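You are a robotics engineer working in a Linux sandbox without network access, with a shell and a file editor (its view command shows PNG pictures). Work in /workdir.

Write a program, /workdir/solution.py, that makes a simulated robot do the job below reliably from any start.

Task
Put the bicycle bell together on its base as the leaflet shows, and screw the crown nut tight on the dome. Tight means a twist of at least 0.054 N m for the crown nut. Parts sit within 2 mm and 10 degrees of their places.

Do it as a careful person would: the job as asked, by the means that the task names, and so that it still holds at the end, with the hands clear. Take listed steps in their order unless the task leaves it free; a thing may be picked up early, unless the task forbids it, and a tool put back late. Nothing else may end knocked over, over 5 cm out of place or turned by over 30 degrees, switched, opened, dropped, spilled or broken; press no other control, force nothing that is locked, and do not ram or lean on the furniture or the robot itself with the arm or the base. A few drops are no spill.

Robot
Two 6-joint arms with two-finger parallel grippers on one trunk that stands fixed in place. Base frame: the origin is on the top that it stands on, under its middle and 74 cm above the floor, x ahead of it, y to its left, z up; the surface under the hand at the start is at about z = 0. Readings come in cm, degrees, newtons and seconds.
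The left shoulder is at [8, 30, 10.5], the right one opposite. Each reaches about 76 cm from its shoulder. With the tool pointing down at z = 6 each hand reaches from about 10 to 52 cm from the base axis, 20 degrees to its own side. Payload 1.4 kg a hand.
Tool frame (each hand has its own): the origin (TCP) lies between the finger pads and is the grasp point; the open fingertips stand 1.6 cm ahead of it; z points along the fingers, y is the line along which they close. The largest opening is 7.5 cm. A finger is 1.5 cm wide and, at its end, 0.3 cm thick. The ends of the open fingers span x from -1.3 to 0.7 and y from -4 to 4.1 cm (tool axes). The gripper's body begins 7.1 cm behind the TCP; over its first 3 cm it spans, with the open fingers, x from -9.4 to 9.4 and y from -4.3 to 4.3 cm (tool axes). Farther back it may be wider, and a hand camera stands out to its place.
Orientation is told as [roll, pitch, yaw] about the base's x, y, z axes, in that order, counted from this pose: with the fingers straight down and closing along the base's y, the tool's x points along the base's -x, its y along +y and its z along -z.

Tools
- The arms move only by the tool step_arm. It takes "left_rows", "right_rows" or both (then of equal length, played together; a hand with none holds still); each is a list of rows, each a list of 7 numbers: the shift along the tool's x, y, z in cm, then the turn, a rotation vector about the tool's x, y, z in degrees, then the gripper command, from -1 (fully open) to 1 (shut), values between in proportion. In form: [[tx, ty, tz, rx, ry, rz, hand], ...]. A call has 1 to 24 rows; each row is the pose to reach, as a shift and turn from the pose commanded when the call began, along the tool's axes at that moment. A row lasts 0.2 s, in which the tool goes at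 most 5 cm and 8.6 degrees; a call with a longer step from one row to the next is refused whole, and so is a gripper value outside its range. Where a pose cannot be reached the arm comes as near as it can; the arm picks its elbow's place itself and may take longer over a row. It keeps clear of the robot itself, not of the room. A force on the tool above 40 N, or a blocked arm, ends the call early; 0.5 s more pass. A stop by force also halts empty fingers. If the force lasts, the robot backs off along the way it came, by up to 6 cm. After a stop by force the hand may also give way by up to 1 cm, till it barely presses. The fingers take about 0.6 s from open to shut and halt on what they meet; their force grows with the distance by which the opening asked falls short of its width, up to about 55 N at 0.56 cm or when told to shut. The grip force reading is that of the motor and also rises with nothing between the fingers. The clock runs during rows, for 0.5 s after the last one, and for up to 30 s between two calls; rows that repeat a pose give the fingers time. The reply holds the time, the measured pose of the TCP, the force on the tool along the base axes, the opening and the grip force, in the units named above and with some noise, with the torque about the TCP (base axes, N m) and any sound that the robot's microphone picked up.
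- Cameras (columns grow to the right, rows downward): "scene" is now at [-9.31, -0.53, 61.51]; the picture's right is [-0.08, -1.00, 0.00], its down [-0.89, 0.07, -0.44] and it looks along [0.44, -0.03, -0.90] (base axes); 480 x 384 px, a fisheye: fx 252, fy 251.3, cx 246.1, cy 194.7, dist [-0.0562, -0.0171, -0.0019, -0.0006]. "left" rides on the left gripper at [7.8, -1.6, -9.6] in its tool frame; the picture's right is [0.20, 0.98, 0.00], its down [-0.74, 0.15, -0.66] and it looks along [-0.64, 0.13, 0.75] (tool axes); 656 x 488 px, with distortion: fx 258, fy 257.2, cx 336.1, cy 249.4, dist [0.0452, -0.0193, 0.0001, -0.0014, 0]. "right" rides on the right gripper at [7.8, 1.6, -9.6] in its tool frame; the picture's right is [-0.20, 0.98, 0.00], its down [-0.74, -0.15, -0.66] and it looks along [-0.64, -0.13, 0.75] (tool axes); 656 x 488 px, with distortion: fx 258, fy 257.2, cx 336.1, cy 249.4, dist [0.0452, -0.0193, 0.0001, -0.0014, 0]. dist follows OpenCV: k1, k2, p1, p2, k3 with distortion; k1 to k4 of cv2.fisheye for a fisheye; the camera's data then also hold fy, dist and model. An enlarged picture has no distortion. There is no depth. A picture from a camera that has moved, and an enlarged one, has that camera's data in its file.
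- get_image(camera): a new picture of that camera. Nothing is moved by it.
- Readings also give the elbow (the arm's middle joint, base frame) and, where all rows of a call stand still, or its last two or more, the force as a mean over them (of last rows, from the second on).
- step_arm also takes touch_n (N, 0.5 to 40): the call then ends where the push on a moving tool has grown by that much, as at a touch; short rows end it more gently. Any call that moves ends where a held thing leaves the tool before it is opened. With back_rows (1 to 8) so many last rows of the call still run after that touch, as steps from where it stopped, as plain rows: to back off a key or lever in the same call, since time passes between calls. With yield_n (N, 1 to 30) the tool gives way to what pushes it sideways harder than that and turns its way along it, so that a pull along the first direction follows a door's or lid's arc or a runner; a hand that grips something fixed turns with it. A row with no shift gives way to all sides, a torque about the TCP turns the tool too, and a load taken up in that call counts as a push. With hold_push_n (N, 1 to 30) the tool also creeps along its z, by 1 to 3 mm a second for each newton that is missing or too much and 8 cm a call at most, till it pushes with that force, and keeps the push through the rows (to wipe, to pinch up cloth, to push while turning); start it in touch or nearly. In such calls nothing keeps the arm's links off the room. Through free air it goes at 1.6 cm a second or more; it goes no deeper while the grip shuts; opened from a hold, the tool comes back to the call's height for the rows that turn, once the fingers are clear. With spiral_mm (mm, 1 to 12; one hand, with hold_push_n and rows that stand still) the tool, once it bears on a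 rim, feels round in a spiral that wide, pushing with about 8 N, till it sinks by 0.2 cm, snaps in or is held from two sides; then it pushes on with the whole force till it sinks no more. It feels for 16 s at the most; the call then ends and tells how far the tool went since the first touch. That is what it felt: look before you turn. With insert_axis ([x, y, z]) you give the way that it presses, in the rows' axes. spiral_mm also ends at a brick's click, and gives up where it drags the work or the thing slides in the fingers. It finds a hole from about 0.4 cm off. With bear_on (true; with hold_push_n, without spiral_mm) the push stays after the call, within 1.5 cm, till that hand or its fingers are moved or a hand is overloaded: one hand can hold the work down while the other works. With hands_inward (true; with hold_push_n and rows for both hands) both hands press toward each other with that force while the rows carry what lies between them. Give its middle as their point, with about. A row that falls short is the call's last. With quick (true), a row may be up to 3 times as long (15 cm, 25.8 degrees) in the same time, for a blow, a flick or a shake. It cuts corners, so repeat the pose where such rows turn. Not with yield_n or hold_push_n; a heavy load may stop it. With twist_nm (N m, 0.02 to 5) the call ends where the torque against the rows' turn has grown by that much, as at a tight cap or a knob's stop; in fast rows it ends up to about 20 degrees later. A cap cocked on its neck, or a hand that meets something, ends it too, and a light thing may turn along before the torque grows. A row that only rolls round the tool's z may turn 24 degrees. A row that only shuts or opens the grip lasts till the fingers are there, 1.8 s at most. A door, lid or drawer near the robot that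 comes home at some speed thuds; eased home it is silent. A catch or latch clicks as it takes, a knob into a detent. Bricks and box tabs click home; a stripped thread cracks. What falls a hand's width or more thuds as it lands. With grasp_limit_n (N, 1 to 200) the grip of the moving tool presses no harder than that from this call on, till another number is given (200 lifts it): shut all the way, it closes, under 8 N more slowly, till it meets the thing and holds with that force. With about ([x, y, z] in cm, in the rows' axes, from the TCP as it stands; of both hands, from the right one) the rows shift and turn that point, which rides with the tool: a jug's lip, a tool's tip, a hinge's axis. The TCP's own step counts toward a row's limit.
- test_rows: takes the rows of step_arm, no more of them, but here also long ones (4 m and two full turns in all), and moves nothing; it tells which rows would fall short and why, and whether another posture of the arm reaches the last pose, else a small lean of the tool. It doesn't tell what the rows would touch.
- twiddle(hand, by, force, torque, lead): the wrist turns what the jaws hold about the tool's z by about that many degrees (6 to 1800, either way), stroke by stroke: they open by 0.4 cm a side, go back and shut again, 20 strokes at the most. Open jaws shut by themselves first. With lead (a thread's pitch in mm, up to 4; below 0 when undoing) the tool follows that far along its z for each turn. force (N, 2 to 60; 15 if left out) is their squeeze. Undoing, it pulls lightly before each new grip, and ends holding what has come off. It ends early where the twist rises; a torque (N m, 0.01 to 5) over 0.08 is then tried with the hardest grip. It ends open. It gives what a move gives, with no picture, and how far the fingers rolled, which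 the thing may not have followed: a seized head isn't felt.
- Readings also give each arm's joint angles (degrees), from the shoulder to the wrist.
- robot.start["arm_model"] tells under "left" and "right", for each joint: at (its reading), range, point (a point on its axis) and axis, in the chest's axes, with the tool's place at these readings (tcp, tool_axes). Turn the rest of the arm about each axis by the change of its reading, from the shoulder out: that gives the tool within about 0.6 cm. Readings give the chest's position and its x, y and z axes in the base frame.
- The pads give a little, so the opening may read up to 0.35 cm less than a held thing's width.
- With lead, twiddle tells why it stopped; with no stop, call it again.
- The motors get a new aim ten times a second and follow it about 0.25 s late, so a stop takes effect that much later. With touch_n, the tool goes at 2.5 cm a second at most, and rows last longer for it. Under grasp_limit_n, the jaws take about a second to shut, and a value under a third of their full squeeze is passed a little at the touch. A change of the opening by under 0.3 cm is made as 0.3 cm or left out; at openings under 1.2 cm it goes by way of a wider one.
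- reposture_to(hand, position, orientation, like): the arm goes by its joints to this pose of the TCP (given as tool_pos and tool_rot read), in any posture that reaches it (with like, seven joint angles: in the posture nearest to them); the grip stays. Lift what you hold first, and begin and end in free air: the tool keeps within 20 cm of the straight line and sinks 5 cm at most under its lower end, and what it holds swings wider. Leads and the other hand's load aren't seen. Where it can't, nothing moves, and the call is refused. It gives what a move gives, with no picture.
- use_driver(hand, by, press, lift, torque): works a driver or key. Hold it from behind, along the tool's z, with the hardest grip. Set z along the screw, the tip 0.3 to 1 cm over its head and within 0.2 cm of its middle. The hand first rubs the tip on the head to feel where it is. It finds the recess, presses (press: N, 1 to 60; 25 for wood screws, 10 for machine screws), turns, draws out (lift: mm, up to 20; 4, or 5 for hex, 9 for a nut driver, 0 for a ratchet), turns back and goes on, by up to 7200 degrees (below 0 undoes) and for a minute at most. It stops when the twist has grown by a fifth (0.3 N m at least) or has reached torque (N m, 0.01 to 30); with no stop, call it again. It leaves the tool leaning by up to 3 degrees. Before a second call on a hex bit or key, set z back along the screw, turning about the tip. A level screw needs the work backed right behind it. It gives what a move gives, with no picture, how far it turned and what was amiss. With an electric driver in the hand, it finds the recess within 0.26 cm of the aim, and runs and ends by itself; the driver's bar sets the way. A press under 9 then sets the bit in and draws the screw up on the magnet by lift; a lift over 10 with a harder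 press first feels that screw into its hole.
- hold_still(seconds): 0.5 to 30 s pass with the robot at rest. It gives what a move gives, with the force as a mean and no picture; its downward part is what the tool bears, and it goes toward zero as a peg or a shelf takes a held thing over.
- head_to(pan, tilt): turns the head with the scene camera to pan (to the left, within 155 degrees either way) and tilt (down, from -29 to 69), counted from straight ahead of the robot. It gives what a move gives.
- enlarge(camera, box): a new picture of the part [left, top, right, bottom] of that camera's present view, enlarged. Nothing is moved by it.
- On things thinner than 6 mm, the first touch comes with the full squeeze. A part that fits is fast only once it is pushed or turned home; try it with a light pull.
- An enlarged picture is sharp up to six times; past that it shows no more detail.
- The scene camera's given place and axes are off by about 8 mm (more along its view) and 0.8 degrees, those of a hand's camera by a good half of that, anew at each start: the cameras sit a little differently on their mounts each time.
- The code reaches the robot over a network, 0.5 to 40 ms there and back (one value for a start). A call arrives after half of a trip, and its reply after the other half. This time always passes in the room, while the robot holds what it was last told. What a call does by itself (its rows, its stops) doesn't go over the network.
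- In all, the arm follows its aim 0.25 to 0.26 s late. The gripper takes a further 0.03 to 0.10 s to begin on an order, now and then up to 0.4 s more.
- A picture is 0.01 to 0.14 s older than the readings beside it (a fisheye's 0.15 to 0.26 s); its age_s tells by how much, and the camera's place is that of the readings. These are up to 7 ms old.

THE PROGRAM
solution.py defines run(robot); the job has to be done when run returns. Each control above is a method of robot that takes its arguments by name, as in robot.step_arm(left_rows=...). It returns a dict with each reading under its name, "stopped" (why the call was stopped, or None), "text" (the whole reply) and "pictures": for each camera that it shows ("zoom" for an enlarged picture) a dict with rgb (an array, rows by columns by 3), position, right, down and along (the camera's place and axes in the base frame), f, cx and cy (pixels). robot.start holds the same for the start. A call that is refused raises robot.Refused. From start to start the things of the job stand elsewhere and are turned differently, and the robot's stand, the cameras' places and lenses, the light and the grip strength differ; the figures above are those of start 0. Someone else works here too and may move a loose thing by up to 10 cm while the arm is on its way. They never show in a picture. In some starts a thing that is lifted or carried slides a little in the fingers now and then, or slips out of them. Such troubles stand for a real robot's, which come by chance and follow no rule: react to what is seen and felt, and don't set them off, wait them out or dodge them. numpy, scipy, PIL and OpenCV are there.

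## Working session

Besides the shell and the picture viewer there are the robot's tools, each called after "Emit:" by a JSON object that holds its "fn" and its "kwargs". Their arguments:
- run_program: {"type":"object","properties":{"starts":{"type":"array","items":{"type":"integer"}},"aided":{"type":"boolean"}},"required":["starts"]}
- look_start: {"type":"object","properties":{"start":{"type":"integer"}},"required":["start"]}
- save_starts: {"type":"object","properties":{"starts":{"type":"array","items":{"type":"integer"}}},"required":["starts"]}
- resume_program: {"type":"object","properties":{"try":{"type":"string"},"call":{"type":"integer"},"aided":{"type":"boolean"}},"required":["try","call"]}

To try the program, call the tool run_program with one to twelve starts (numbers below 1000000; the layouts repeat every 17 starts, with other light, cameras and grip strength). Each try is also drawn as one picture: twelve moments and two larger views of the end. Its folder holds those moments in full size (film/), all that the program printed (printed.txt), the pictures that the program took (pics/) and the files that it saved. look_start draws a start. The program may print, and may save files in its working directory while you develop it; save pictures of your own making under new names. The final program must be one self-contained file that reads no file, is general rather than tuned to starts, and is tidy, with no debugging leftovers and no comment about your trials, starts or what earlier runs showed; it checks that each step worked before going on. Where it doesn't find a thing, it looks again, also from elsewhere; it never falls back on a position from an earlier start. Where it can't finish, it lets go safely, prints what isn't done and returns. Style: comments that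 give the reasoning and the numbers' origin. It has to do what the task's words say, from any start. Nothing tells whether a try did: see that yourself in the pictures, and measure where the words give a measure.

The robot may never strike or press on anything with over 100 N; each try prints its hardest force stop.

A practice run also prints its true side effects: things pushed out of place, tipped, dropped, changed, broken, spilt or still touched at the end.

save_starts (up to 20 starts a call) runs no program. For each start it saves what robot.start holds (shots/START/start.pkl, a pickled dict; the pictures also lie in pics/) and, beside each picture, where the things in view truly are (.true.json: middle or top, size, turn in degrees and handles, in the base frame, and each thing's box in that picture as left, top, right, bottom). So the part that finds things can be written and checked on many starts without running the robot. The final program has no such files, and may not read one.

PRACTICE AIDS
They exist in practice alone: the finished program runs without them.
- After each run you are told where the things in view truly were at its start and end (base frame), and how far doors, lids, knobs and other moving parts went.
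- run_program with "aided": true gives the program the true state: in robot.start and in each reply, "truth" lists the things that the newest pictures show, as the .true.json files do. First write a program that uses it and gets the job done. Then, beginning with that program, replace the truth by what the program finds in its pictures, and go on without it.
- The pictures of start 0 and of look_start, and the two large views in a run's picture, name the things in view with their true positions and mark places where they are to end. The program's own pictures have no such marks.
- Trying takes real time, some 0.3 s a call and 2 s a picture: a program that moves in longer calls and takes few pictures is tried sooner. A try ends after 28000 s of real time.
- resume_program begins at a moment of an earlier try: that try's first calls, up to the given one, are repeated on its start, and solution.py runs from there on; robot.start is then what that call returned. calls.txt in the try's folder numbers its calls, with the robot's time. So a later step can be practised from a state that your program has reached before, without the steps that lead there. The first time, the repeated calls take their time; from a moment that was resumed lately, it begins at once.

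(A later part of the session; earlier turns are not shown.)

```bash
cd /workdir; wc -l src/*.py; cat dev/build.sh; cat dev/ed.py; cat src/10_geom.py src/20_shapes.py src/25_parts.py
```

```text
   229 src/10_geom.py
   126 src/20_shapes.py
    91 src/25_parts.py
   280 src/30_vision.py
   143 src/35_find.py
   274 src/40_arm.py
   140 src/50_room.py
   201 src/55_plan.py
   511 src/58_place.py
   460 src/60_job.py
  2455 total
#!/bin/bash
# dev/build.sh extra... : solution.py = src + extras
cd /workdir; cat src/*.py > solution.py; for f in "$@"; do echo >> solution.py; cat dev/$f.py >> solution.py; done; python3 -m py_compile solution.py && wc -l solution.py
def sub(f,a,b,n=1):
    f='/workdir/src/'+f; s=open(f).read(); assert s.count(a)>=1,(f,a); assert n==0 or s.count(a)==n,(f,a,s.count(a)); open(f,'w').write(s.replace(a,b))
def between(f,a,b,new):
    """replace from the start of a up to (not including) b; b None: to the end"""
    f='/workdir/src/'+f; s=open(f).read(); assert s.count(a)==1,(f,a,s.count(a)); i=s.index(a); j=len(s) if b is None else s.index(b,i+1); open(f,'w').write(s[:i]+new+s[j:])
from functools import partial
from itertools import islice, product

import cv2
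import numpy as np
from scipy.ndimage import maximum_filter
from scipy.spatial import ConvexHull, cKDTree
from scipy.spatial.transform import Rotation

# ----------------------------------------------------------------------------------------------
# Poses. Lengths are in cm and angles in degrees; a pose is a 4 x 4 matrix.
# ----------------------------------------------------------------------------------------------

UP = np.array([0.0, 0.0, 1.0])
FINGERS_DOWN = np.diag([-1.0, 1.0, -1.0])  # the tool's axes at roll = pitch = yaw = 0
inv = np.linalg.inv
norm = np.linalg.norm


def unit(v):
    return v / np.maximum(norm(v, axis=-1, keepdims=True), 1e-12)


def rotmat(vector):
    return cv2.Rodrigues(np.radians(np.array(vector, float)))[0]


def rotvec(matrix):
    return Rotation.from_matrix(matrix[:3, :3]).as_rotvec(degrees=True)


def pose(place=(0, 0, 0), turn=(0, 0, 0)):
    """A pose from a place and either a rotation vector or a rotation matrix."""
    T = np.eye(4)
    T[:3, :3] = turn if np.ndim(turn) == 2 else rotmat(turn)
    T[:3, 3] = place
    return T


def level(x, y, z, yaw=0.0):
    return pose((x, y, z), (0, 0, yaw))


def apply(T, points):
    return np.asarray(points, float) @ T[:3, :3].T + T[:3, 3]


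def shifted(T, shift):
    return pose(shift) @ T


def turned(T, pivot, turn):
    """The pose turned about a point; both the point and the turn are in its own axes."""
    return T @ pose(pivot, turn) @ pose(-np.asarray(pivot))


def swung(T, pivot, turn):
    """The same, with the point and the turn in the room's axes."""
    return pose(pivot, turn) @ pose(-np.asarray(pivot)) @ T


def offset(A, B):
    """The shift and turn that take pose A to pose B, in A's axes."""
    D = inv(A) @ B
    return np.r_[D[:3, 3], rotvec(D)]


def yaw_of(T):
    return np.degrees(np.arctan2(T[..., 1, 0] - T[..., 0, 1], T[..., 0, 0] + T[..., 1, 1]))


def bearing(vector):
    return np.degrees(np.arctan2(vector[1], vector[0]))


def tilt_of(T):
    return np.degrees(np.arccos(np.clip(T[2, 2], -1, 1)))


def angle_between(a, b):
    return np.degrees(np.arccos(np.clip((unit(a) * unit(b)).sum(-1), -1, 1)))


def turn_between(a, b):
    """The shortest turn, as a rotation vector, that takes direction a to direction b."""
    axis = np.cross(a, b)
    return angle_between(a, b) * unit(axis if norm(axis) > 1e-6 else np.cross(a, (0.0, 1.0, 0.0)))


def wrap(angle, period=360.0):
    return (angle + period / 2) % period - period / 2


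def hand_pose(place, yaw=0.0, pitch=0.0, roll=0.0):
    """A pose of the tool; at pitch below 0 the fingers point away from the camera's side."""
    return pose(place, Rotation.from_euler("xyz", (roll, pitch, yaw), degrees=True).as_matrix() @ FINGERS_DOWN)


def thinned(points, spacing):
    """One point from each cube of that size: the highest."""
    points = points[np.argsort(-points[:, 2])]
    cubes = np.floor(points / spacing).astype(np.int64) @ np.array([1, 1 << 20, 1 << 40])
    return points[np.unique(cubes, return_index=True)[1]]


# ----------------------------------------------------------------------------------------------
# Solids: meshes that know which of their edges show in a picture.
# ----------------------------------------------------------------------------------------------

class Solid:
    """Triangles, which hide what lies behind them, and edges with the normals of their two faces."""

    FIELDS = ("triangles", "ends", "normals", "sharp")

    def __init__(self, triangles, ends, normals, sharp):
        self.triangles, self.ends, self.normals, self.sharp = triangles, ends, normals, sharp

    def __add__(self, other):
        return Solid(*(np.concatenate([getattr(self, k), getattr(other, k)]) for k in self.FIELDS))

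    def at(self, T):
        return Solid(apply(T, self.triangles), apply(T, self.ends), self.normals @ T[:3, :3].T, self.sharp)

    def middle(self):
        return (self.triangles.min((0, 1)) + self.triangles.max((0, 1))) / 2

    def size(self):
        return np.ptp(self.triangles, axis=(0, 1)).max()

    def dots(self, spacing):
        """Points all over the surface, about that far apart."""
        sides = norm(self.triangles - np.roll(self.triangles, 1, 1), axis=2).max(1)
        splits, dots = np.ceil(sides / spacing + 1e-6).astype(int), []
        for n in np.unique(splits):
            shares = np.array([(i, j, n - i - j) for i in range(n + 1) for j in range(n + 1 - i)]) / n
            dots.append((shares @ self.triangles[splits == n]).reshape(-1, 3))
        return thinned(np.concatenate(dots), spacing)

    def mute(self):
        """The same solid as a mere screen, whose own edges aren't looked for."""
        return Solid(self.triangles, self.ends[:0], self.normals[:0], self.sharp[:0])

    def markings(self):
        """The same solid with only those edges that are drawn on its faces."""
        drawn = (self.normals[:, 0] == self.normals[:, 1]).all(1)
        return Solid(self.triangles, self.ends[drawn], self.normals[drawn], self.sharp[drawn])


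def loft(rings, hollow=False, crease=33.0):
    """A skin over rings of points (anticlockwise, from the bottom up); capped unless it closes on itself.

    Faces that meet at more than `crease` degrees make a sharp edge; other edges show only as outline.
    """
    rings = np.array(rings, float)
    if hollow:
        rings = np.concatenate([rings, rings[:1]])
    else:
        middles = np.broadcast_to(rings.mean(1, keepdims=True), rings.shape)
        rings = np.concatenate([middles[:1], rings, middles[-1:]])
    beside = np.roll(rings, -1, 1)
    a, b, c, d = rings[:-1], beside[:-1], beside[1:], rings[1:]
    faces = unit(np.cross(c - a, d - b))
    triangles = np.concatenate([np.stack(t, 2).reshape(-1, 3, 3) for t in ((a, b, c), (a, c, d))])
    ends = np.concatenate([np.stack(e, 2).reshape(-1, 2, 3) for e in ((a, b), (a, d))])
    normals = np.concatenate([np.stack([faces, np.roll(faces, 1, k)], 2).reshape(-1, 2, 3) for k in (0, 1)])
    bend = (normals[:, 0] * normals[:, 1]).sum(1)
    keep = (norm(ends[:, 0] - ends[:, 1], axis=1) > 1e-6) & (bend < 1 - 1e-9)
    return Solid(triangles, ends[keep], normals[keep], bend[keep] < np.cos(np.radians(crease)))


def circle(radius, centre=(0, 0), n=24, span=None):
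    t = np.radians(np.linspace(*span, n) if span else np.arange(n) * 360.0 / n)
    return np.c_[np.cos(t), np.sin(t)] * radius + centre


def at_height(outline, z):
    return np.c_[outline, np.full(len(outline), z)]


def prism(outline, bottom, top):
    return loft([at_height(outline, bottom), at_height(outline, top)])


def lathe(profile, centre=(0, 0), n=24, **how):
    """A turned solid; the profile lists (radius, height)."""
    return loft([at_height(circle(r, centre, n), z) for r, z in profile], **how)


def pin(centre, radius, bottom, top, chamfer):
    return lathe([(radius, bottom), (radius, top - chamfer), (radius - chamfer, top)], centre, 20)


def capsule(start, end, radius):
    """The outline of a bar with round ends whose centres lie on the x axis."""
    return np.r_[circle(radius, (end, 0), 11, (-90, 90)), circle(radius, (start, 0), 11, (90, 270))]


def block(low, high):
    return prism(np.array([low[:2], (high[0], low[1]), high[:2], (low[0], high[1])]), low[2], high[2])


def tube(start, end, radius):
    return lathe([(radius, 0), (radius, norm(end - start))], n=8).at(pose(start, turn_between(UP, end - start)))


def rounded_box(low, high, radius):
    rings = []
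    for slope in (-90, -60, -30, -0.01, 0.01, 30, 60, 90):
        r = max(radius * np.cos(np.radians(slope)), 1e-3)
        z = (high[2] - radius if slope > 0 else low[2] + radius) + radius * np.sin(np.radians(slope))
        x0, y0, x1, y1 = low[0] + radius, low[1] + radius, high[0] - radius, high[1] - radius
        corners = enumerate([(x1, y1), (x0, y1), (x0, y0), (x1, y0)])
        rings.append(at_height(np.concatenate([circle(r, c, 4, (90 * k, 90 * k + 90)) for k, c in corners]), z))
    return loft(rings, crease=60.0)


def marking(outline, z, side=1.0):
    """A closed line on a level face, such as a hole's rim; side -1 puts it on an underside."""
    points = at_height(outline, z)
    normals = np.broadcast_to(UP * side, (len(points), 2, 3))
    ends = np.stack([points, np.roll(points, -1, 0)], 1)
    return Solid(np.zeros((0, 3, 3)), ends, normals, np.ones(len(points), bool))


def cog(count, root, tip, foot, crest, phase=0.0, pitch=None):
    """The outline of `count` teeth, `foot` wide at the root radius and `crest` wide at the tip radius."""
    tooth = np.array([(root, -foot / 2), (tip, -crest / 2), (tip, crest / 2), (root, foot / 2)])
    angles = phase + (pitch or 360.0 / count) * np.arange(count)
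    return np.concatenate([tooth @ rotmat((0, 0, a))[:2, :2].T for a in angles])


# ----------------------------------------------------------------------------------------------
# The bell. Sizes were measured from close-ups of the parts. The base's frame has its origin where
# the post meets the cup's floor, x away from the lever's gap and z up; a part's frame has its origin
# on its underside.
# ----------------------------------------------------------------------------------------------

LEVER_PIN, GEAR_PIN, SPRING_PIN = np.array([(-1.3, 0.0), (0.3, -1.38), (1.3, 1.4)])
LEVER_HOOK = np.array([0.1, 1.0])  # the lever's own pin for the spring, from its hub
SPRING_EYE, LINK_EYE, RING_PIN, ROTOR_DECK = 1.266, 1.0565, 1.6, 1.3  # holes and pins from their part's middle
COIL_RADIUS, COIL_PITCH = 0.288, 0.143
PIN_TOP, HOOK_TOP, SHOULDER, POST_TOP = 0.94, 0.75, 2.35, 3.3
DOME_SEAT, NUT_SEAT, THREAD_TOP = 0.5, 2.62, 3.11  # heights of undersides; the last is the nut's where it meets the thread
BOARD_TOP, TABLE_TOP = -6.2, -7.1
BOARD_HALF, PLINTH = np.array([10.0, 16.5]), np.array([3.8, 4.8, -3.6])  # the plinth's half sizes and its top
PEGS = [(-6.2, -8.5, 0.4, 0.8), (-6.2, -13.5, 0.4, 0.8), (-2.05, 8.5, 0.25, 0.8), (0.05, 8.5, 0.25, 0.8),
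        (-1.0, 13.5, 0.35, 0.6), (6.5, 13.5, 0.35, 0.8), (4.7, 13.5, 0.3, 0.8), (4.3, 8.0, 0.25, 1.1),
        (6.9, 8.0, 0.25, 1.1), (-6.2, 11.0, 0.45, 1.1)]  # x, y, radius, height

# Sections of a finger: z in the tool's axes, x of its slanting back, and how far its inner and outer
# faces lie outside half the opening. Its front is straight, at x = FRONT.
FINGER = np.array([(-6.7, -9.4, 0.4, 3.0), (-5.0, -9.4, 0.3, 3.0), (-4.1, -6.3, 0.25, 2.2), (-3.0, -4.65, 0.2, 1.53),
                   (-1.1, -2.97, 0.074, 0.761), (1.45, -0.76, 0.0, 0.318), (1.6, -0.44, 0.0, 0.263)])
FRONT, TIP = 0.57, 1.6


def base_solid():
    arc = (-148.0, 158.0)  # the rim leaves a gap for the lever
    section = ((2.575, -0.2), (2.575, 0.35), (2.7, 0.35), (2.7, -0.2))
    solid = loft(np.stack([at_height(circle(r, n=42, span=arc), z) for r, z in section], 1))
    solid += prism(np.r_[circle(2.575, n=42, span=arc), circle(2.7, n=8, span=(arc[1], arc[0] + 360))], -0.2, 0)
    solid += lathe([(0.25, 0), (0.25, SHOULDER)], n=20) + pin((0, 0), 0.195, SHOULDER, POST_TOP, 0.095)
    solid += pin(LEVER_PIN, 0.18, 0, PIN_TOP, 0.07) + pin(GEAR_PIN, 0.18, 0, PIN_TOP, 0.07)
    solid += lathe([(0.3, 0), (0.3, 0.255)], SPRING_PIN, 20) + pin(SPRING_PIN, 0.125, 0.255, HOOK_TOP, 0.055)
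    solid += rounded_box((*-PLINTH[:2], BOARD_TOP), PLINTH, 0.2)
    for y in (-3.6, 3.6):
        solid += rounded_box((-1.4, y - 0.6, -4.0), (1.4, y + 0.6, -0.6), 0.2)
    bar = lathe([(0.99, -5.6), (1.11, -5.48), (1.11, 5.48), (0.99, 5.6)], n=32)
    return solid + bar.at(pose((0, 0, -2.0), (90, 0, 0)))


def lever_solid():
    t = 0.256
    solid = block((-2.3, -0.404, 0), (-0.1, 0.404, t)) + marking(circle(0.195), 0, -1)
    solid += rounded_box((-3.1, -0.7, 0), (-2.19, 0.7, 1.0), 0.2) + lathe([(0.556, 0), (0.556, t + 0.001)])
    solid += lathe([(0.195, t), (0.397, t), (0.397, 0.563), (0.195, 0.563)], hollow=True)
    solid += prism(capsule(0, norm(LEVER_HOOK), 0.303), 0, t).at(level(0, 0, 0, bearing(LEVER_HOOK)))
    solid += pin(LEVER_HOOK, 0.125, t, HOOK_TOP, 0.055)
    return solid + prism(np.r_[[(0, 0)], cog(5, 1.58, 1.7, 0.15, 0.06, -57.3, 7.6)[1:-1]], 0, t)


def spring_solid():
    solid = lathe([(COIL_RADIUS, -0.811), (COIL_RADIUS, 0.811)], n=16).at(pose((0, 0, COIL_RADIUS), (0, 90, 0)))
    for x in (-SPRING_EYE, SPRING_EYE):
        solid += lathe([(0.186, 0), (0.344, 0), (0.344, 0.087), (0.186, 0.087)], (x, 0), hollow=True)
    return solid


def gear_solid():
    wheel = prism(cog(26, 0.843, 0.963, 0.13, 0.06), 0.28, 0.6) + marking(circle(0.195), 0.6)
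    return wheel + lathe([(0.45, 0), (0.45, 0.28)]).mute() + marking(circle(0.195), 0, -1)


def link_solid():
    solid = prism(capsule(-LINK_EYE, LINK_EYE, 0.384), 0, 0.325)
    for x in (-LINK_EYE, LINK_EYE):
        solid += marking(circle(0.198, (x, 0)), 0.325) + marking(circle(0.198, (x, 0)), 0, -1)
    return solid


def rotor_solid():
    solid = prism(capsule(-RING_PIN, RING_PIN, 0.548), 0.995, ROTOR_DECK) + marking(circle(0.267), ROTOR_DECK)
    for x in (-RING_PIN, RING_PIN):
        solid += pin((x, 0), 0.165, ROTOR_DECK, 1.896, 0.074)
    return solid + lathe([(0.5, 0), (0.5, 0.995)]).mute() + marking(circle(0.267), 0, -1)


def ring_solid():
    profile = [(0.296, 0), (0.61, 0), (0.652, 0.042), (0.652, 0.315), (0.61, 0.357), (0.296, 0.357),
               (0.243, 0.304), (0.243, 0.053)]
    return lathe(profile, n=32, hollow=True)


def dome_solid():
    slope = np.radians(np.linspace(0, 86, 12))
    cap = zip(2.912 * np.cos(slope) ** 0.604, 0.88 + 1.257 * np.sin(slope) ** 1.03)
    return lathe([(2.912, 0), *cap], n=40) + marking(circle(0.221), 2.139)


def nut_solid():
    return lathe([(0.654, 0), (0.694, 0.04), (0.694, 0.937), (0.632, 1.0)], n=32) + marking(circle(0.235), 0, -1)


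def board_solid():
    """The board in the base's frame, with the pegs on which the kit's parts are laid out."""
    solid = block((*-BOARD_HALF, TABLE_TOP), (*BOARD_HALF, BOARD_TOP))
    for x, y, radius, top in PEGS:
        solid += lathe([(radius, BOARD_TOP), (radius, BOARD_TOP + top)], (x, y), 10).mute()
    return solid


def fingers(width, reach=-3.0):
    """Both fingers in the tool's axes. Only edges that come nearer the tips than `reach` are known closely."""
    solids = []
    for side in (1, -1):
        rings = [(np.array([(FRONT, width / 2 + inner, z), (FRONT, width / 2 + outer, z), (back, width / 2 + outer, z),
                            (back, width / 2 + inner, z)]) * (1, side, 1))[::side] for z, back, inner, outer in FINGER]
        finger = loft(rings, crease=100.0)
        known = finger.ends[:, :, 2].max(1) > reach
        solids.append(Solid(finger.triangles, finger.ends[known], finger.normals[known], finger.sharp[known]))
    return solids[0] + solids[1]


BASE, BOARD = base_solid(), board_solid()
# As a screen the board counts 0.1 cm smaller, so that it doesn't hide the edges of what touches it.
SLAB = block((*(0.1 - BOARD_HALF), TABLE_TOP), (*(BOARD_HALF - 0.1), BOARD_TOP - 0.1))
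# The leaflet is an A3 sheet that leans back by 30 degrees; its frame has its origin below its lower edge.
LEAFLET = block((0, -21, -0.1), (30, 21, 0)).at(pose((0, 0, 0.4), (0, -60, 0)))
# The head's mast stands on the origin: a drum, a square block, a neck, and a pole that leans back.
MAST = lathe([(4.97, 0), (4.97, 4.5)], n=32) + (block((-3.3, -3.3, 4.5), (3.3, 3.3, 6.3)) + lathe([(3.2, 6.3), (3.2, 10.5)])
                                                + tube(10.5 * UP, np.array([-7.0, 0, 30]), 1.8)).mute()
# Boxes around the gripper's body and around the camera on its stalk, in the tool's axes, as the other hand sees them.
BODY = np.array([[(-9.4, -4.4, -15.0), (1.0, 4.4, -6.0)], [(1.0, -3.8, -12.8), (10.5, 3.8, -8.9)]])
PALM = block((-9.4, -4.4, -12.0), BODY[0, 1])  # as much of the body as its own camera sees
ARM_RADIUS = 5.0

# Colours, as bounds on log(red / green), log(blue / green) and the log of the brightness over that of
# the surroundings. The board's wood has these values; the table's are about (0.2, -0.2).
WOOD = (0.235, -0.36)
RED, BLUE = [(0.55, -9, -9), (9, 9, 9)], [(-9, 0.08, -9), (-0.06, 9, 9)]
BRASS, CREAM = [(-0.1, -9, -9), (0.55, -0.48, 9)], [(-0.08, -0.27, 0.15), (0.2, 0.08, 9)]
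BLACK, GREY = [(-0.15, -0.3, -9), (0.24, 0.2, -0.2)], [(-0.2, -0.13, -9), (0.14, 0.3, 0.05)]
CHROME = [(-9, -0.15, -0.2), (0.11, 9, 9)]
TAKE_PLAY, RELEASE_PLAY = 0.7, 0.4  # how much wider than a part the fingers are before and after holding it
CARRY_FORCE = 20  # N: ample for parts of a few grams, and a third of the full squeeze


class Part:
    """A part, the ways it can lie, and the ways to hold it and to put it in.

    spins: how many turns about its z leave it looking the same; two_faced: so does turning it over.
    holds: (point between the pads, yaw of the hand, width, rolls of the hand) in the part's frame.
    depths: how far the fingertips may pass that point, the best one first.
    holes: where its holes lie. rise: how far above its seat it meets the pins' tops.
    drop: how far above its seat it is let go, so that the fingertips stay off what lies below.
    roll: by how many degrees it may be rolled about its x and still go onto its pins.
    """

    def __init__(self, name, solid, colour, spins, holds, depths, holes, rise, drop, two_faced=False, roll=0.0):
        self.name, self.solid, self.colour, self.rise, self.drop, self.roll = name, solid, colour, rise, drop, roll
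        self.middle, self.size, self.round, self.two_faced = solid.middle(), solid.size(), spins > 2, two_faced
        self.holes = at_height(np.array(holes, float), 0.0)
        self.spins = np.array([level(0, 0, 0, 360.0 * k / spins) for k in range(spins)])
        self.dots = solid.dots(0.1 if self.size < 5 else 0.25)
        self.girth = 0.85 * np.sqrt(np.ptp(self.dots, axis=0)[:2].prod())
        grips, hull = [], thinned(self.dots, 0.2)
        for rank, (point, yaw, width, rolls) in enumerate(holds):
            for roll, depth, pitch in product(rolls, depths, range(-180, 180, 5)):
                # The flat end of a finger has its middle 0.06 from the TCP.
                grip = hand_pose(point, yaw, pitch, roll) @ pose((-0.06, 0, depth - TIP))
                if hand_gap(apply(inv(grip), hull), width + 0.4, width + TAKE_PLAY, 7.0).min() > 0:
                    grips.append((grip, width, 0.1 * rank + 0.02 * abs(roll) + 2.0 * (depths[0] - depth)))
        self.grips, self.widths, self.flaws = map(np.array, zip(*grips))
        # It can rest on those faces of its hull that its centre lies over.
        planes = ConvexHull(np.unique(solid.triangles.reshape(-1, 3), axis=0) - self.dots.mean(0)).equations
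        planes = planes[np.argsort(-planes[:, 3])]
        stable = np.array([(planes[:, :3] @ (-p[3] * p[:3]) + planes[:, 3]).max() < 1e-4 for p in planes])
        self.rests = self.unlike([UP, *-planes[stable, :3]])

    def unlike(self, ups):
        """Of directions in the part's frame, those that differ by over 25 degrees from all before them."""
        kept = []
        for up in ups:
            alike = self.spins[:, :3, :3] @ up
            if (up[2] > -0.1 or not self.two_faced) and all(angle_between(alike, other).min() > 25 for other in kept):
                kept.append(unit(up))
        return kept

    def lying(self, up, yaws=None):
        """Its poses with that direction of its own up, its middle over the origin and its lowest point at z = 0."""
        T = pose(turn=turn_between(up, UP)) @ pose(-self.middle)
        if yaws is None:
            period = 360.0 / len(self.spins) if abs(up[2]) > 0.99 else 360.0
            yaws = np.arange(0, period, min(10.0, period / 3))
        return np.array([level(0, 0, -apply(T, self.dots)[:, 2].min(), yaw) @ T for yaw in yaws])

    def like(self, T, other):
        """The pose that looks the same as T and is turned the least from the other one."""
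        if self.round:
            return T @ level(0, 0, 0, yaw_of(inv(T) @ other))
        options = T @ self.spins
        return options[np.einsum("nij,ij->n", options[:, :3, :3], other[:3, :3]).argmax()]


def kit():
    """The parts in the leaflet's order."""
    centre, square, rolls = [(0, 0)], [0], (0, 6, -6, 11, -11)
    pad = [((-2.645, 0, z), yaw + half, width, square) for z, yaw, width in ((0.5, 0, 1.4), (0.7, 90, 0.91))
           for half in (0, 180)]
    coil = [((x, 0, 0.3), 0, 0.58, rolls) for x in (0, 0.3, -0.3, 0.6, -0.6)]
    return [
        Part("thumb lever", lever_solid(), RED, 1, pad, (0.38, 0.2), centre, PIN_TOP, 0.08),
        Part("lever spring", spring_solid(), BLACK, 2, coil + [((0, 0, 0.1), 90, 3.22, square)], (0.18, 0.12),
             [(-SPRING_EYE, 0), (SPRING_EYE, 0)], HOOK_TOP - 0.255, 0.08, roll=16.0),
        Part("double gear", gear_solid(), CREAM, 26, [((0, 0, 0.45), 0, 1.8, square)], (0.2, 0.12), centre, PIN_TOP, 0.12),
        Part("keeper link", link_solid(), BLUE, 2,
             [((0, 0, 0.16), 90, 2.88, square)] + [((x, 0, 0.16), 0, 0.77, square) for x in (0.9, -0.9)], (0.2, 0.12),
             [(-LINK_EYE, 0), (LINK_EYE, 0)], PIN_TOP - 0.6, 0.12, two_faced=True),
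        Part("rotor arm", rotor_solid(), GREY, 2, [((0, 0, 1.15), 0, 1.11, square), ((0, 0, 1.15), 90, 4.31, square)],
             (0.3, 0.15), centre, POST_TOP, 0.2),
        *[Part(name, ring_solid(), BRASS, 24, [((0, 0, 0.18), 0, 1.3, square)], (0.22, 0.12), centre, 0.6, 0.15,
               two_faced=True) for name in ("first striker ring", "second striker ring")],
        Part("bell dome", dome_solid(), CHROME, 24, [((0, 0, 0.55), 0, 5.8, square)], (0.38, 0.25), centre, 0.9, 0.1),
        Part("crown nut", nut_solid(), BRASS, 24, [((0, 0, 0.55), 0, 1.42, square)], (0.38, 0.25), centre,
             POST_TOP - NUT_SEAT, THREAD_TOP - NUT_SEAT),
    ]
```

```bash
cd /workdir; cat src/30_vision.py src/35_find.py
```

```text
# ----------------------------------------------------------------------------------------------
# Pictures, and fitting solids to the edges in them.
# ----------------------------------------------------------------------------------------------

def camera_pose(data):
    axes = np.stack([data["right"], data["down"], data["along"]], 1)
    return pose(data["position"], Rotation.from_matrix(axes).as_matrix())


def box_around(lens, camera, point, span):
    """The box in a camera's own, distorted view that covers `span` cm to each side of the point, or None."""
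    seen = apply(inv(camera), point)
    if seen[2] < 0.3 * norm(seen):
        return None
    K = np.array([[lens["f"], 0, lens["cx"]], [0, lens.get("fy", lens["f"]), lens["cy"]], [0, 0, 1.0]])
    project = cv2.fisheye.projectPoints if lens.get("model") == "fisheye" else cv2.projectPoints
    middle = project(seen[None, None], np.zeros(3), np.zeros(3), K, np.array(lens["dist"], float))[0].ravel()
    size = np.array(lens["rgb"].shape[1::-1])
    if (middle < 10).any() or (middle > size - 10).any():
        return None
    # Pictures are sharp up to six times, so a smaller box would show nothing more.
    half = np.clip(span * lens["f"] / seen[2] * size / size[1], size / 12, size / 2)
    middle = np.clip(middle, half, size - half)
    return [int(v) for v in np.r_[middle - half, middle + half]]


class Picture:
    """An enlarged picture, which has no distortion; `camera` is the best guess of its camera's pose."""

    def __init__(self, data, camera, cast=(0.0, 0.0)):
        self.rgb = np.asarray(data["rgb"], np.float32)
        self.height, self.width = self.rgb.shape[:2]
        self.f = np.array([data["f"], data.get("fy", data["f"])], float)
        self.centre = np.array([data["cx"], data["cy"]], float)
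        self.camera, self.cast = camera, cast
        self.maps = {}

    def pixels(self, points):
        return self.project(apply(inv(self.camera), points))

    def ground(self, pixels, height):
        """Where the pixels' rays meet the level plane at that height."""
        rays = self.rays(pixels) @ self.camera[:3, :3].T
        return self.camera[:3, 3] + rays * (height - self.camera[2, 3]) / np.minimum(rays[..., 2:], -1e-3)

    def project(self, points):
        return points[..., :2] / np.maximum(points[..., 2:], 1e-3) * self.f + self.centre

    def rays(self, pixels):
        flat = (np.asarray(pixels, float) - self.centre) / self.f
        return np.concatenate([flat, np.ones_like(flat[..., :1])], -1)

    def inside(self, pixels, margin=0):
        return ((pixels >= margin) & (pixels <= np.array([self.width, self.height]) - 1 - margin)).all(-1)

    def read(self, pixels, image=None):
        grid = pixels.reshape(len(pixels), -1, 2).astype(np.float32)
        image = self.rgb if image is None else image
        values = cv2.remap(image, grid, None, cv2.INTER_LINEAR, borderMode=cv2.BORDER_REPLICATE)
        return values.reshape(pixels.shape[:-1] + image.shape[2:])


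def enlarged(robot, name, lens, camera, cast, point, span):
    """A new, enlarged picture around the point, or None if that is out of the camera's view."""
    box = box_around(lens, camera, point, span)
    return box and Picture(robot.enlarge(camera=name, box=box)["pictures"]["zoom"], camera, cast)


def hidden(points, triangles, slack=0.03):
    """Which points lie behind one of the triangles, as seen from the origin."""
    normal = np.cross(triangles[:, 1] - triangles[:, 0], triangles[:, 2] - triangles[:, 0])
    reach = (normal * triangles[:, 0]).sum(1)
    facing = (reach < -1e-9) & (triangles[:, :, 2].min(1) > 0.1)
    triangles, normal, reach = triangles[facing], normal[facing], reach[facing]
    corners = (triangles[..., :2] / triangles[..., 2:]).astype(np.float32)
    flat = (points[:, :2] / points[:, 2:]).astype(np.float32)
    low, high = corners.min(1), corners.max(1)
    u, v = flat[:, :1], flat[:, 1:]
    i, j = np.nonzero((u >= low[:, 0]) & (u <= high[:, 0]) & (v >= low[:, 1]) & (v <= high[:, 1]))
    a = corners[j] - flat[i, None]
    b = np.roll(a, -1, 1)
    within = (a[..., 0] * b[..., 1] - a[..., 1] * b[..., 0] <= 0).all(1)
    i, j = i[within], j[within]
    behind = ((points[i] * normal[j]).sum(1) - reach[j]) / norm(normal[j], axis=1) < -slack / 3
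    behind &= (1 - reach[j] / np.minimum((points[i] * normal[j]).sum(1), -1e-12)) * points[i, 2] > slack
    result = np.zeros(len(points), bool)
    result[i[behind]] = True
    return result


def in_sight(camera, points, screens):
    """Which points, given in the room's axes, the screens leave open to a camera with that pose."""
    return ~hidden(apply(inv(camera), points), apply(inv(camera), screens.triangles))


def visible_edges(picture, solid, T, screens=None, count=400):
    """About `count` points on the edges that show: their edge, share along it, place, and normal in the picture."""
    view = inv(picture.camera)
    T = view @ T
    ends = apply(T, solid.ends)
    facing = np.einsum("ekj,ej->ek", solid.normals @ T[:3, :3].T, ends.mean(1)) < 0
    shows = np.where(solid.sharp, facing.any(1), facing[:, 0] != facing[:, 1]) & (ends[:, :, 2].min(1) > 1)
    pixels = picture.project(ends)
    shows &= (pixels.max(1) > 0).all(1) & (pixels.min(1) < (picture.width, picture.height)).all(1)
    edges = np.nonzero(shows)[0]
    run = pixels[edges, 1] - pixels[edges, 0]
    length = norm(run, axis=1)
    total = np.cumsum(np.minimum(length, 2 * picture.width))
    if not len(edges) or total[-1] < 8:
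        return np.zeros(0, int), np.zeros(0), np.zeros((0, 3)), np.zeros((0, 2))
    step = max(2.0, total[-1] / (1.5 * count))
    marks = np.arange(step / 2, total[-1], step)
    k = np.searchsorted(total, marks)
    share = 1 - (total[k] - marks) / np.diff(total, prepend=0)[k]
    edges = edges[k]
    points = solid.ends[edges, 0] * (1 - share[:, None]) + solid.ends[edges, 1] * share[:, None]
    seen = apply(T, points)
    triangles = apply(T, solid.triangles)
    if screens is not None:
        triangles = np.concatenate([triangles, apply(view, screens.triangles)])
    good = picture.inside(picture.project(seen), 3) & ~hidden(seen, triangles)
    across = unit(run[k][:, ::-1] * (1, -1))
    return edges[good], share[good], points[good], across[good]


def edge_candidates(picture, pixels, across, reach, blur):
    """For each pixel, the three clearest edges within `reach` along its normal: distances and weights."""
    pad = int(3 * blur + 2)
    steps = np.arange(-reach - pad, reach + pad + 1.0)
    along = across[:, ::-1] * (1, -1)
    grid = (pixels[:, None, None] + steps[None, :, None, None] * across[:, None, None]
            + np.arange(-2.0, 2.1)[None, None, :, None] * along[:, None, None] * min(blur, 1.0))
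    profile = picture.read(grid).mean(2)
    k = np.arange(-pad + 1, pad)
    bell = np.exp(-0.5 * (k / blur) ** 2)
    slope = cv2.filter2D(profile, -1, (k * bell / np.abs(k * bell).sum() * 2)[None].astype(np.float32))
    shade = cv2.filter2D(profile, -1, (bell / bell.sum())[None].astype(np.float32)).mean(2) + 25.0
    power = norm(slope, axis=2)
    left, middle, right = power[:, pad - 1:-pad - 1], power[:, pad:-pad], power[:, pad + 1:-pad + 1]
    contrast = np.where((middle > left) & (middle >= right), middle / shade[:, pad:-pad], 0)
    place = steps[pad:-pad] + 0.5 * (left - right) / np.minimum(left - 2 * middle + right, -1e-6)
    best = np.argsort(-contrast, 1)[:, :3]
    contrast, place = np.take_along_axis(contrast, best, 1), np.take_along_axis(place, best, 1)
    # Grain makes steps of up to about 4 % of the brightness; an edge of 25 % is as sure as any.
    weight = np.clip((contrast - 0.04) / 0.21, 0, 1) * np.minimum(1, 2.5 * contrast / np.maximum(contrast[:, :1], 1e-6))
    return np.where(weight > 0, place, 1e3), weight


def match(distance, weight, moved, width):
    """Takes the likeliest candidate of each edge point; gives its distance and a weight that drops outliers."""
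    gap = distance - moved[:, None]
    merit = weight / (1 + (gap / width) ** 2) ** 2
    best = merit.argmax(1)[:, None]
    return np.take_along_axis(gap, best, 1)[:, 0], np.take_along_axis(merit, best, 1)[:, 0]


def pixel_rates(picture, T, points, across):
    """How far each edge point moves along its normal per cm of shift and degree of turn in the solid's axes."""
    T = inv(picture.camera) @ T
    seen = apply(T, points)
    pull = across * picture.f / seen[:, 2:]
    pull = np.c_[pull, -(pull * seen[:, :2]).sum(1) / seen[:, 2]] @ T[:3, :3]
    return np.c_[pull, np.radians(np.cross(points, pull))]


class Fit:
    """A fitted pose, the share of the solid's visible edges that the picture bears out, and their number."""

    def __init__(self, T, support=0.0, count=0, covariance=None):
        self.T, self.support, self.count, self.covariance, self.score = T, support, count, covariance, 0.0
        self.pictures = None

    @property
    def merit(self):
        """The support, less for few edges: those of a solid that is mostly hidden are easily borne out by chance."""
        return self.support * self.count / (self.count + 30.0)

    def unless(self, other):
        """This fit, unless the other one, which had more freedom, is clearly better."""
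        return other if other.merit > self.merit + 0.045 else self


def refine(pictures, solid, T, doubt, screens=None, prior=None, reaches=(10, 5, 3), count=400):
    """Fits a pose to the pictures' edges. `doubt` says how far it may lie from `prior`, along and about the room's axes."""
    prior = T if prior is None else prior
    axes = np.kron(np.eye(2), prior[:3, :3])
    stiffness = axes.T @ np.diag(np.asarray(doubt, float) ** -2.0) @ axes
    for reach in reaches:
        views = []
        for picture in pictures:
            _, _, points, across = visible_edges(picture, solid, T, screens, count)
            if len(points) >= 12:
                pixels = picture.pixels(apply(T, points))
                found = edge_candidates(picture, pixels, across, reach, 1.0 if reach < 6 else 1.5)
                views.append((picture, points, across, pixels, *found))
        if not views:
            return Fit(T)
        for width in np.geomspace(reach * 0.6, max(reach * 0.25, 1.0), 6):
            H, pull, borne = stiffness.copy(), stiffness @ offset(T, prior), []
            for picture, points, across, pixels, distance, weight in views:
                moved = ((picture.pixels(apply(T, points)) - pixels) * across).sum(1)
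                gap, merit = match(distance, weight, moved, width)
                J = pixel_rates(picture, T, points, across)
                # Neighbouring edge points err alike, so all of them count as some 60 measurements of 0.5 px.
                W = merit * min(1.0, 60.0 / len(points)) / 0.5 ** 2
                H, pull = H + (J.T * W) @ J, pull + (J.T * W) @ gap
                borne.append(match(distance, np.sqrt(weight), moved, 2.0)[1])
            step = np.linalg.solve(H, pull)
            T = T @ pose(step[:3], step[3:])
    borne = np.concatenate(borne)
    return Fit(T, borne.mean(), len(borne), inv(H))


def edge_maps(picture, shrink):
    """For eight directions, how clearly an edge with that normal passes each pixel of the shrunken picture."""
    if shrink not in picture.maps:
        small = cv2.resize(picture.rgb, None, fx=1 / shrink, fy=1 / shrink, interpolation=cv2.INTER_AREA)
        tones = np.log(cv2.GaussianBlur(small, (0, 0), 0.7) + 25.0)
        du, dv = (cv2.Sobel(tones, -1, *d, scale=0.25) for d in ((1, 0), (0, 1)))
        power = (du * du + dv * dv).sum(2) + 1e-9
        clear = np.clip((np.sqrt(power) - 0.04) / 0.2, 0, 1)
        maps = []
        for angle in np.arange(8) * np.pi / 8:
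            share = ((du * np.cos(angle) + dv * np.sin(angle)) ** 2).sum(2) / power
            response = (clear * share ** 4).astype(np.float32)
            # Less the surroundings' mean, so that a patch full of edges doesn't match everything.
            maps.append(cv2.GaussianBlur(response, (0, 0), 0.8) - 0.7 * cv2.blur(response, (13, 13)))
        picture.maps[shrink] = maps
    return picture.maps[shrink]


def sweep(picture, solid, T, shifts, screens, shrink):
    """How well the solid's edges, moved by each of the shifts, meet the picture's; and how many edge points show."""
    _, _, points, across = visible_edges(picture, solid, T, screens, 200)
    if len(points) < 12:
        return np.zeros(shifts.shape[:-1]), 0
    middle = apply(T, solid.middle())
    moves = (picture.pixels(middle + shifts) - picture.pixels(middle)) / shrink
    r = int(min(np.abs(moves).max(), picture.width / shrink)) + 2
    maps = [np.pad(m, r + 1) for m in edge_maps(picture, shrink)]
    cells = np.round((picture.pixels(apply(T, points)) + 0.5) / shrink - 0.5).astype(int) + 1
    bins = np.round(np.arctan2(across[:, 1], across[:, 0]) * 8 / np.pi).astype(int) % 8
    score = sum(maps[k][v:v + 2 * r + 1, u:u + 2 * r + 1] for (u, v), k in zip(cells, bins)) / len(points)
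    return picture.read(moves + r, score), len(points)


def search(pictures, solid, guesses, spans, doubt, screens=None, tries=4, rough=False):
    """Fits near each guess, which may be off by up to the two or three vectors in `spans`. The best fit comes first.

    Rough guesses, 10 degrees apart, are compared with coarser pictures, and only unlike ones are followed up.
    """
    middle, starts = apply(guesses[0], solid.middle()), []
    scales = np.array([picture.f[0] / max(norm(middle - picture.camera[:3, 3]), 1.0) for picture in pictures])
    shrinks = np.clip(scales * solid.size() / (40 if rough else 70), 1, 8 if rough else 4).astype(int)
    step = (shrinks / scales).min()
    marks = [np.linspace(-1, 1, 2 * int(norm(span) / step) + 3) for span in spans]
    shares = np.stack(np.meshgrid(*marks, indexing="ij"), -1)
    shifts = shares @ np.array(spans, float)
    for T in guesses:
        scores, counts = zip(*(sweep(p, solid, T, shifts, screens, shrink) for p, shrink in zip(pictures, shrinks)))
        score = np.average(scores, 0, np.sqrt(counts) + 1e-6) * (1 - 0.1 * (shares ** 2).sum(-1))
        peaks = score >= maximum_filter(score, 5)
        starts += [(score[peaks][k], shifted(T, shifts[peaks][k])) for k in np.argsort(-score[peaks])[:tries]]
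    chosen = []
    for _, T in sorted(starts, key=lambda start: -start[0]):
        gaps = (offset(other, T) for other in chosen)
        if not rough or all(norm(gap[3:]) > 25 or norm(gap[:3]) > 0.4 * solid.size() for gap in gaps):
            chosen.append(T)
        if len(chosen) == tries:
            break
    reaches = (2 + 2 * shrinks.max(), *([7] if shrinks.max() > 4 else []), 4, 3)
    return sorted((refine(pictures, solid, T, doubt, screens, reaches=reaches, count=250) for T in chosen),
                  key=lambda fit: -fit.merit)


def flat(radius):
    """Spans for a search along the ground."""
    return np.eye(3)[:2] * radius


# ----------------------------------------------------------------------------------------------
# Finding a part in a picture: colour says where to look, edges say what lies there and how.
# ----------------------------------------------------------------------------------------------

FOUND = 0.45  # in close-ups, a part that is there scores 0.65 and more, and other things below 0.3


def colour_cast(picture, board):
    """What light and camera add to the colours, judged by the board's."""
    grid = np.array(list(product(np.linspace(-1, 1, 21), repeat=2))) * BOARD_HALF
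    pixels = picture.pixels(apply(board, at_height(grid, BOARD_TOP)))
    tones = np.log(picture.read(pixels) + 8.0)
    casts = tones[:, ::2] - tones[:, 1:2] - WOOD
    casts = casts[picture.inside(pixels) & (norm(casts, axis=1) < 0.17)]
    return np.median(casts, 0) if len(casts) > 20 else np.zeros(2)


def tinted(picture, colour, girth):
    """The picture shrunk until `girth` cm make 8 pixels, as 1 where it has that colour; and how far it was shrunk."""
    middle = picture.ground(np.array([picture.width, picture.height]) / 2, 1.0)
    shrink = max(1.0, girth * picture.f[0] / apply(inv(picture.camera), middle)[2] / 8)
    tones = np.log(cv2.resize(picture.rgb, None, fx=1 / shrink, fy=1 / shrink, interpolation=cv2.INTER_AREA) + 8.0)
    # A median follows the step between table and board, and passes over what is as small as the thing sought.
    light = tones.mean(2) - cv2.medianBlur(np.uint8(40 * tones.mean(2)), 19) / 40
    tints = np.dstack([tones[..., ::2] - tones[..., 1:2] - picture.cast, light])
    return ((tints > colour[0]) & (tints < colour[1])).all(2).astype(np.float32), shrink


def silhouette(picture, solid):
    corners = apply(inv(picture.camera), solid.triangles)
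    facing = (np.cross(corners[:, 1], corners[:, 2]) * corners[:, 0]).sum(1) < 0
    corners = picture.project(corners[facing & (corners[..., 2].min(1) > 1)])
    corners = corners[(corners.max(1) > 0).all(1) & (corners.min(1) < (picture.width, picture.height)).all(1)]
    mask = np.zeros(picture.rgb.shape[:2], np.float32)
    for triangle in corners.astype(np.int32):
        cv2.fillConvexPoly(mask, triangle, 1)
    return cv2.dilate(mask, np.ones((7, 7), np.uint8))


def patches(picture, colour, girth, screens=None):
    """Where patches of that colour and about that many cm across stand out: (clearness, pixel), the clearest first."""
    mask, shrink = tinted(picture, colour, girth)
    if screens is not None:
        mask *= 1 - cv2.resize(silhouette(picture, screens), mask.shape[::-1], interpolation=cv2.INTER_AREA)
    near, far = (cv2.GaussianBlur(mask, (0, 0), blur, borderType=cv2.BORDER_REPLICATE) for blur in (2.5, 6.0))
    score = near - 1.3 * far
    rows, columns = np.nonzero((score >= maximum_filter(score, 9)) & (score > 0.04))
    # A patch that goes on further than any part does is likely a line, such as the shadow of an edge.
    around = np.zeros((29, 29), np.uint8)
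    score -= 0.4 * cv2.dilate(near, cv2.circle(around, (14, 14), 14, 1))
    return sorted(zip(score[rows, columns], (np.c_[columns, rows] + 0.5) * shrink), key=lambda patch: -patch[0])


def judge(pictures, part, fit, screens):
    """Scores a fit by the edges that it explains, less those it doesn't, and by the part's colour.

    A part that is there scores 0.6 to 1.5. Parts mostly lie upright, which settles close calls.
    """
    for picture in pictures:
        dots = apply(fit.T, part.dots[::3])
        pixels = picture.pixels(dots)
        pixels = pixels[picture.inside(pixels) & in_sight(picture.camera, dots, screens)]
        mask, shrink = tinted(picture, part.colour, part.girth)
        colour = picture.read((pixels + 0.5) / shrink - 0.5, mask).mean() if len(pixels) else 0.0
        # Asked for that many points, visible_edges gives one every 2 pixels.
        length = 2 * len(visible_edges(picture, part.solid, fit.T, screens, 10000)[0])
        length *= apply(inv(picture.camera), dots[0])[2] / picture.f[0]
        support = fit.support - (0.35 if tilt_of(fit.T) < 30 else 0.4)
        # Edges shorter than twice the part's size, as of a part that is mostly hidden, are borne out by chance too often.
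        evidence = np.sqrt(length / part.size) * min(1.0, length / part.size / 2)
        fit.score += support * evidence * min(1.0, 0.1 + 2.5 * colour) / len(pictures)
    return fit


def identify(picture, part, point, radius, screens):
    """How the part may lie, if it rests within `radius` of a point on the floor. The likeliest fit comes first."""
    fits = []
    for rest in part.rests:
        fits += search([picture], part.solid, shifted(part.lying(rest), point), flat(radius), (0.6, 0.6, 0.6, 5, 5, 10),
                       screens, tries=2 if fits else 4, rough=True)
    return sorted((judge([picture], part, fit, screens) for fit in fits), key=lambda fit: -fit.score)


def lean_of(part, T):
    """The turn, in the room's axes, that would lay the part on the nearest of its resting faces."""
    ups = np.concatenate([part.spins[:, :3, :3] @ rest for rest in part.rests]) @ T[:3, :3].T
    return turn_between(ups[ups[:, 2].argmax()], UP)


def ribs_show(picture, T):
    """From 0.2 to 1, how plainly the spring's turns show. A shadow along an edge has its shape and colour, but no ribs."""
    facing = bearing(apply(inv(T), picture.camera[:3, 3])[1:] - (0, COIL_RADIUS))
    lines = [[(x * COIL_PITCH, *across) for x in np.arange(-4, 4, 1 / 6)]
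             for across in circle(COIL_RADIUS, (0, COIL_RADIUS), 3, (facing - 30, facing + 30))]
    power = np.abs(np.fft.rfft(picture.read(picture.pixels(apply(T, lines))).mean(-1))) ** 2
    note("ribs", power[:, 7:10].sum() / (power[:, 3:].sum() + 1e-6))
    # Eight turns were sampled. Mere grain has up to 1/4 of its power near their frequency; ribs have over 1/2.
    return np.clip(4 * power[:, 7:10].sum() / (power[:, 3:].sum() + 1e-6) - 1, 0.2, 1)


def holes_show(picture, part, T, screens):
    """From 0.4 to 1.6, how well the holes are where pose T has them. Little else tells gear and nut from upside down."""
    fit = refine([picture], part.solid.markings(), T, (0.01,) * 6, screens, reaches=(3,))
    return 0.4 + 1.2 * fit.support if fit.count else 1.0


def polish(picture, part, fit, screens, room):
    """Finds out, in a close-up, whether the part lies flat or leans on something, such as the board's edge."""
    middle, eye = apply(fit.T, part.middle), picture.camera[:3, 3]
    flat_down = swung(fit.T, middle, lean_of(part, fit.T))
    depths = [shifted(flat_down, unit(eye - middle) * nearer) for nearer in (0, 0.7, -0.7)]
    best = search([picture], part.solid, depths, flat(0.5), (0.6, 0.6, 0.6, 0.1, 0.1, 8), screens, tries=3)[0]
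    leanings = room.leanings(part, room.grounded(part, flat_down, eye))
    if best.support < 0.7 or len(leanings) > 1:
        turns = np.concatenate([circle(8 * k, n=6 * k) for k in (1, 2, 3, 4)])
        guesses = [swung(T, apply(T, part.middle), (*turn, yaw))
                   for T, turn, yaw in product(depths[:2], turns, (0,) if part.round else (-7, 0, 7))]

        def merit(fit):
            # Three more degrees of freedom gain about 0.03 by chance. A lean that nothing known explains counts less.
            odd = norm(leanings + lean_of(part, fit.T), axis=1).min()
            return fit.merit - min(0.03 + 0.004 * odd, 0.1) * (fit is not best)
        best = max([best, *search([picture], part.solid, guesses, flat(0.7), (0.6, 0.6, 0.6, 10, 10, 10), screens, tries=15)],
                   key=merit)
    judge([picture], part, best, screens)
    best.score *= ribs_show(picture, best.T) if part.colour is BLACK else holes_show(picture, part, best.T, screens)
    return best


def scrutinise(picture, part, point, radius, screens, room):
    """The likeliest fit of the part in a close-up, within `radius` of a point on the floor."""
    fits = identify(picture, part, point, radius, screens)
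    fits = [polish(picture, part, fit, screens, room) for fit in fits[:4] if fit.score > fits[0].score - 0.5]
    best = max(fits, key=lambda fit: fit.score)
    if part.round and not part.two_faced and best.score > 0.2:
        # Upside down it has nearly the same outline.
        over = polish(picture, part, Fit(turned(best.T, part.middle, (180, 0, 0))), screens, room)
        other, best = sorted((best, over), key=lambda fit: fit.score)
        if tilt_of(best.T) > 45 and other.score > 0.8 * best.score:
            best.score = min(best.score, FOUND + 0.05)  # which asks for a look from another side
    return best
```

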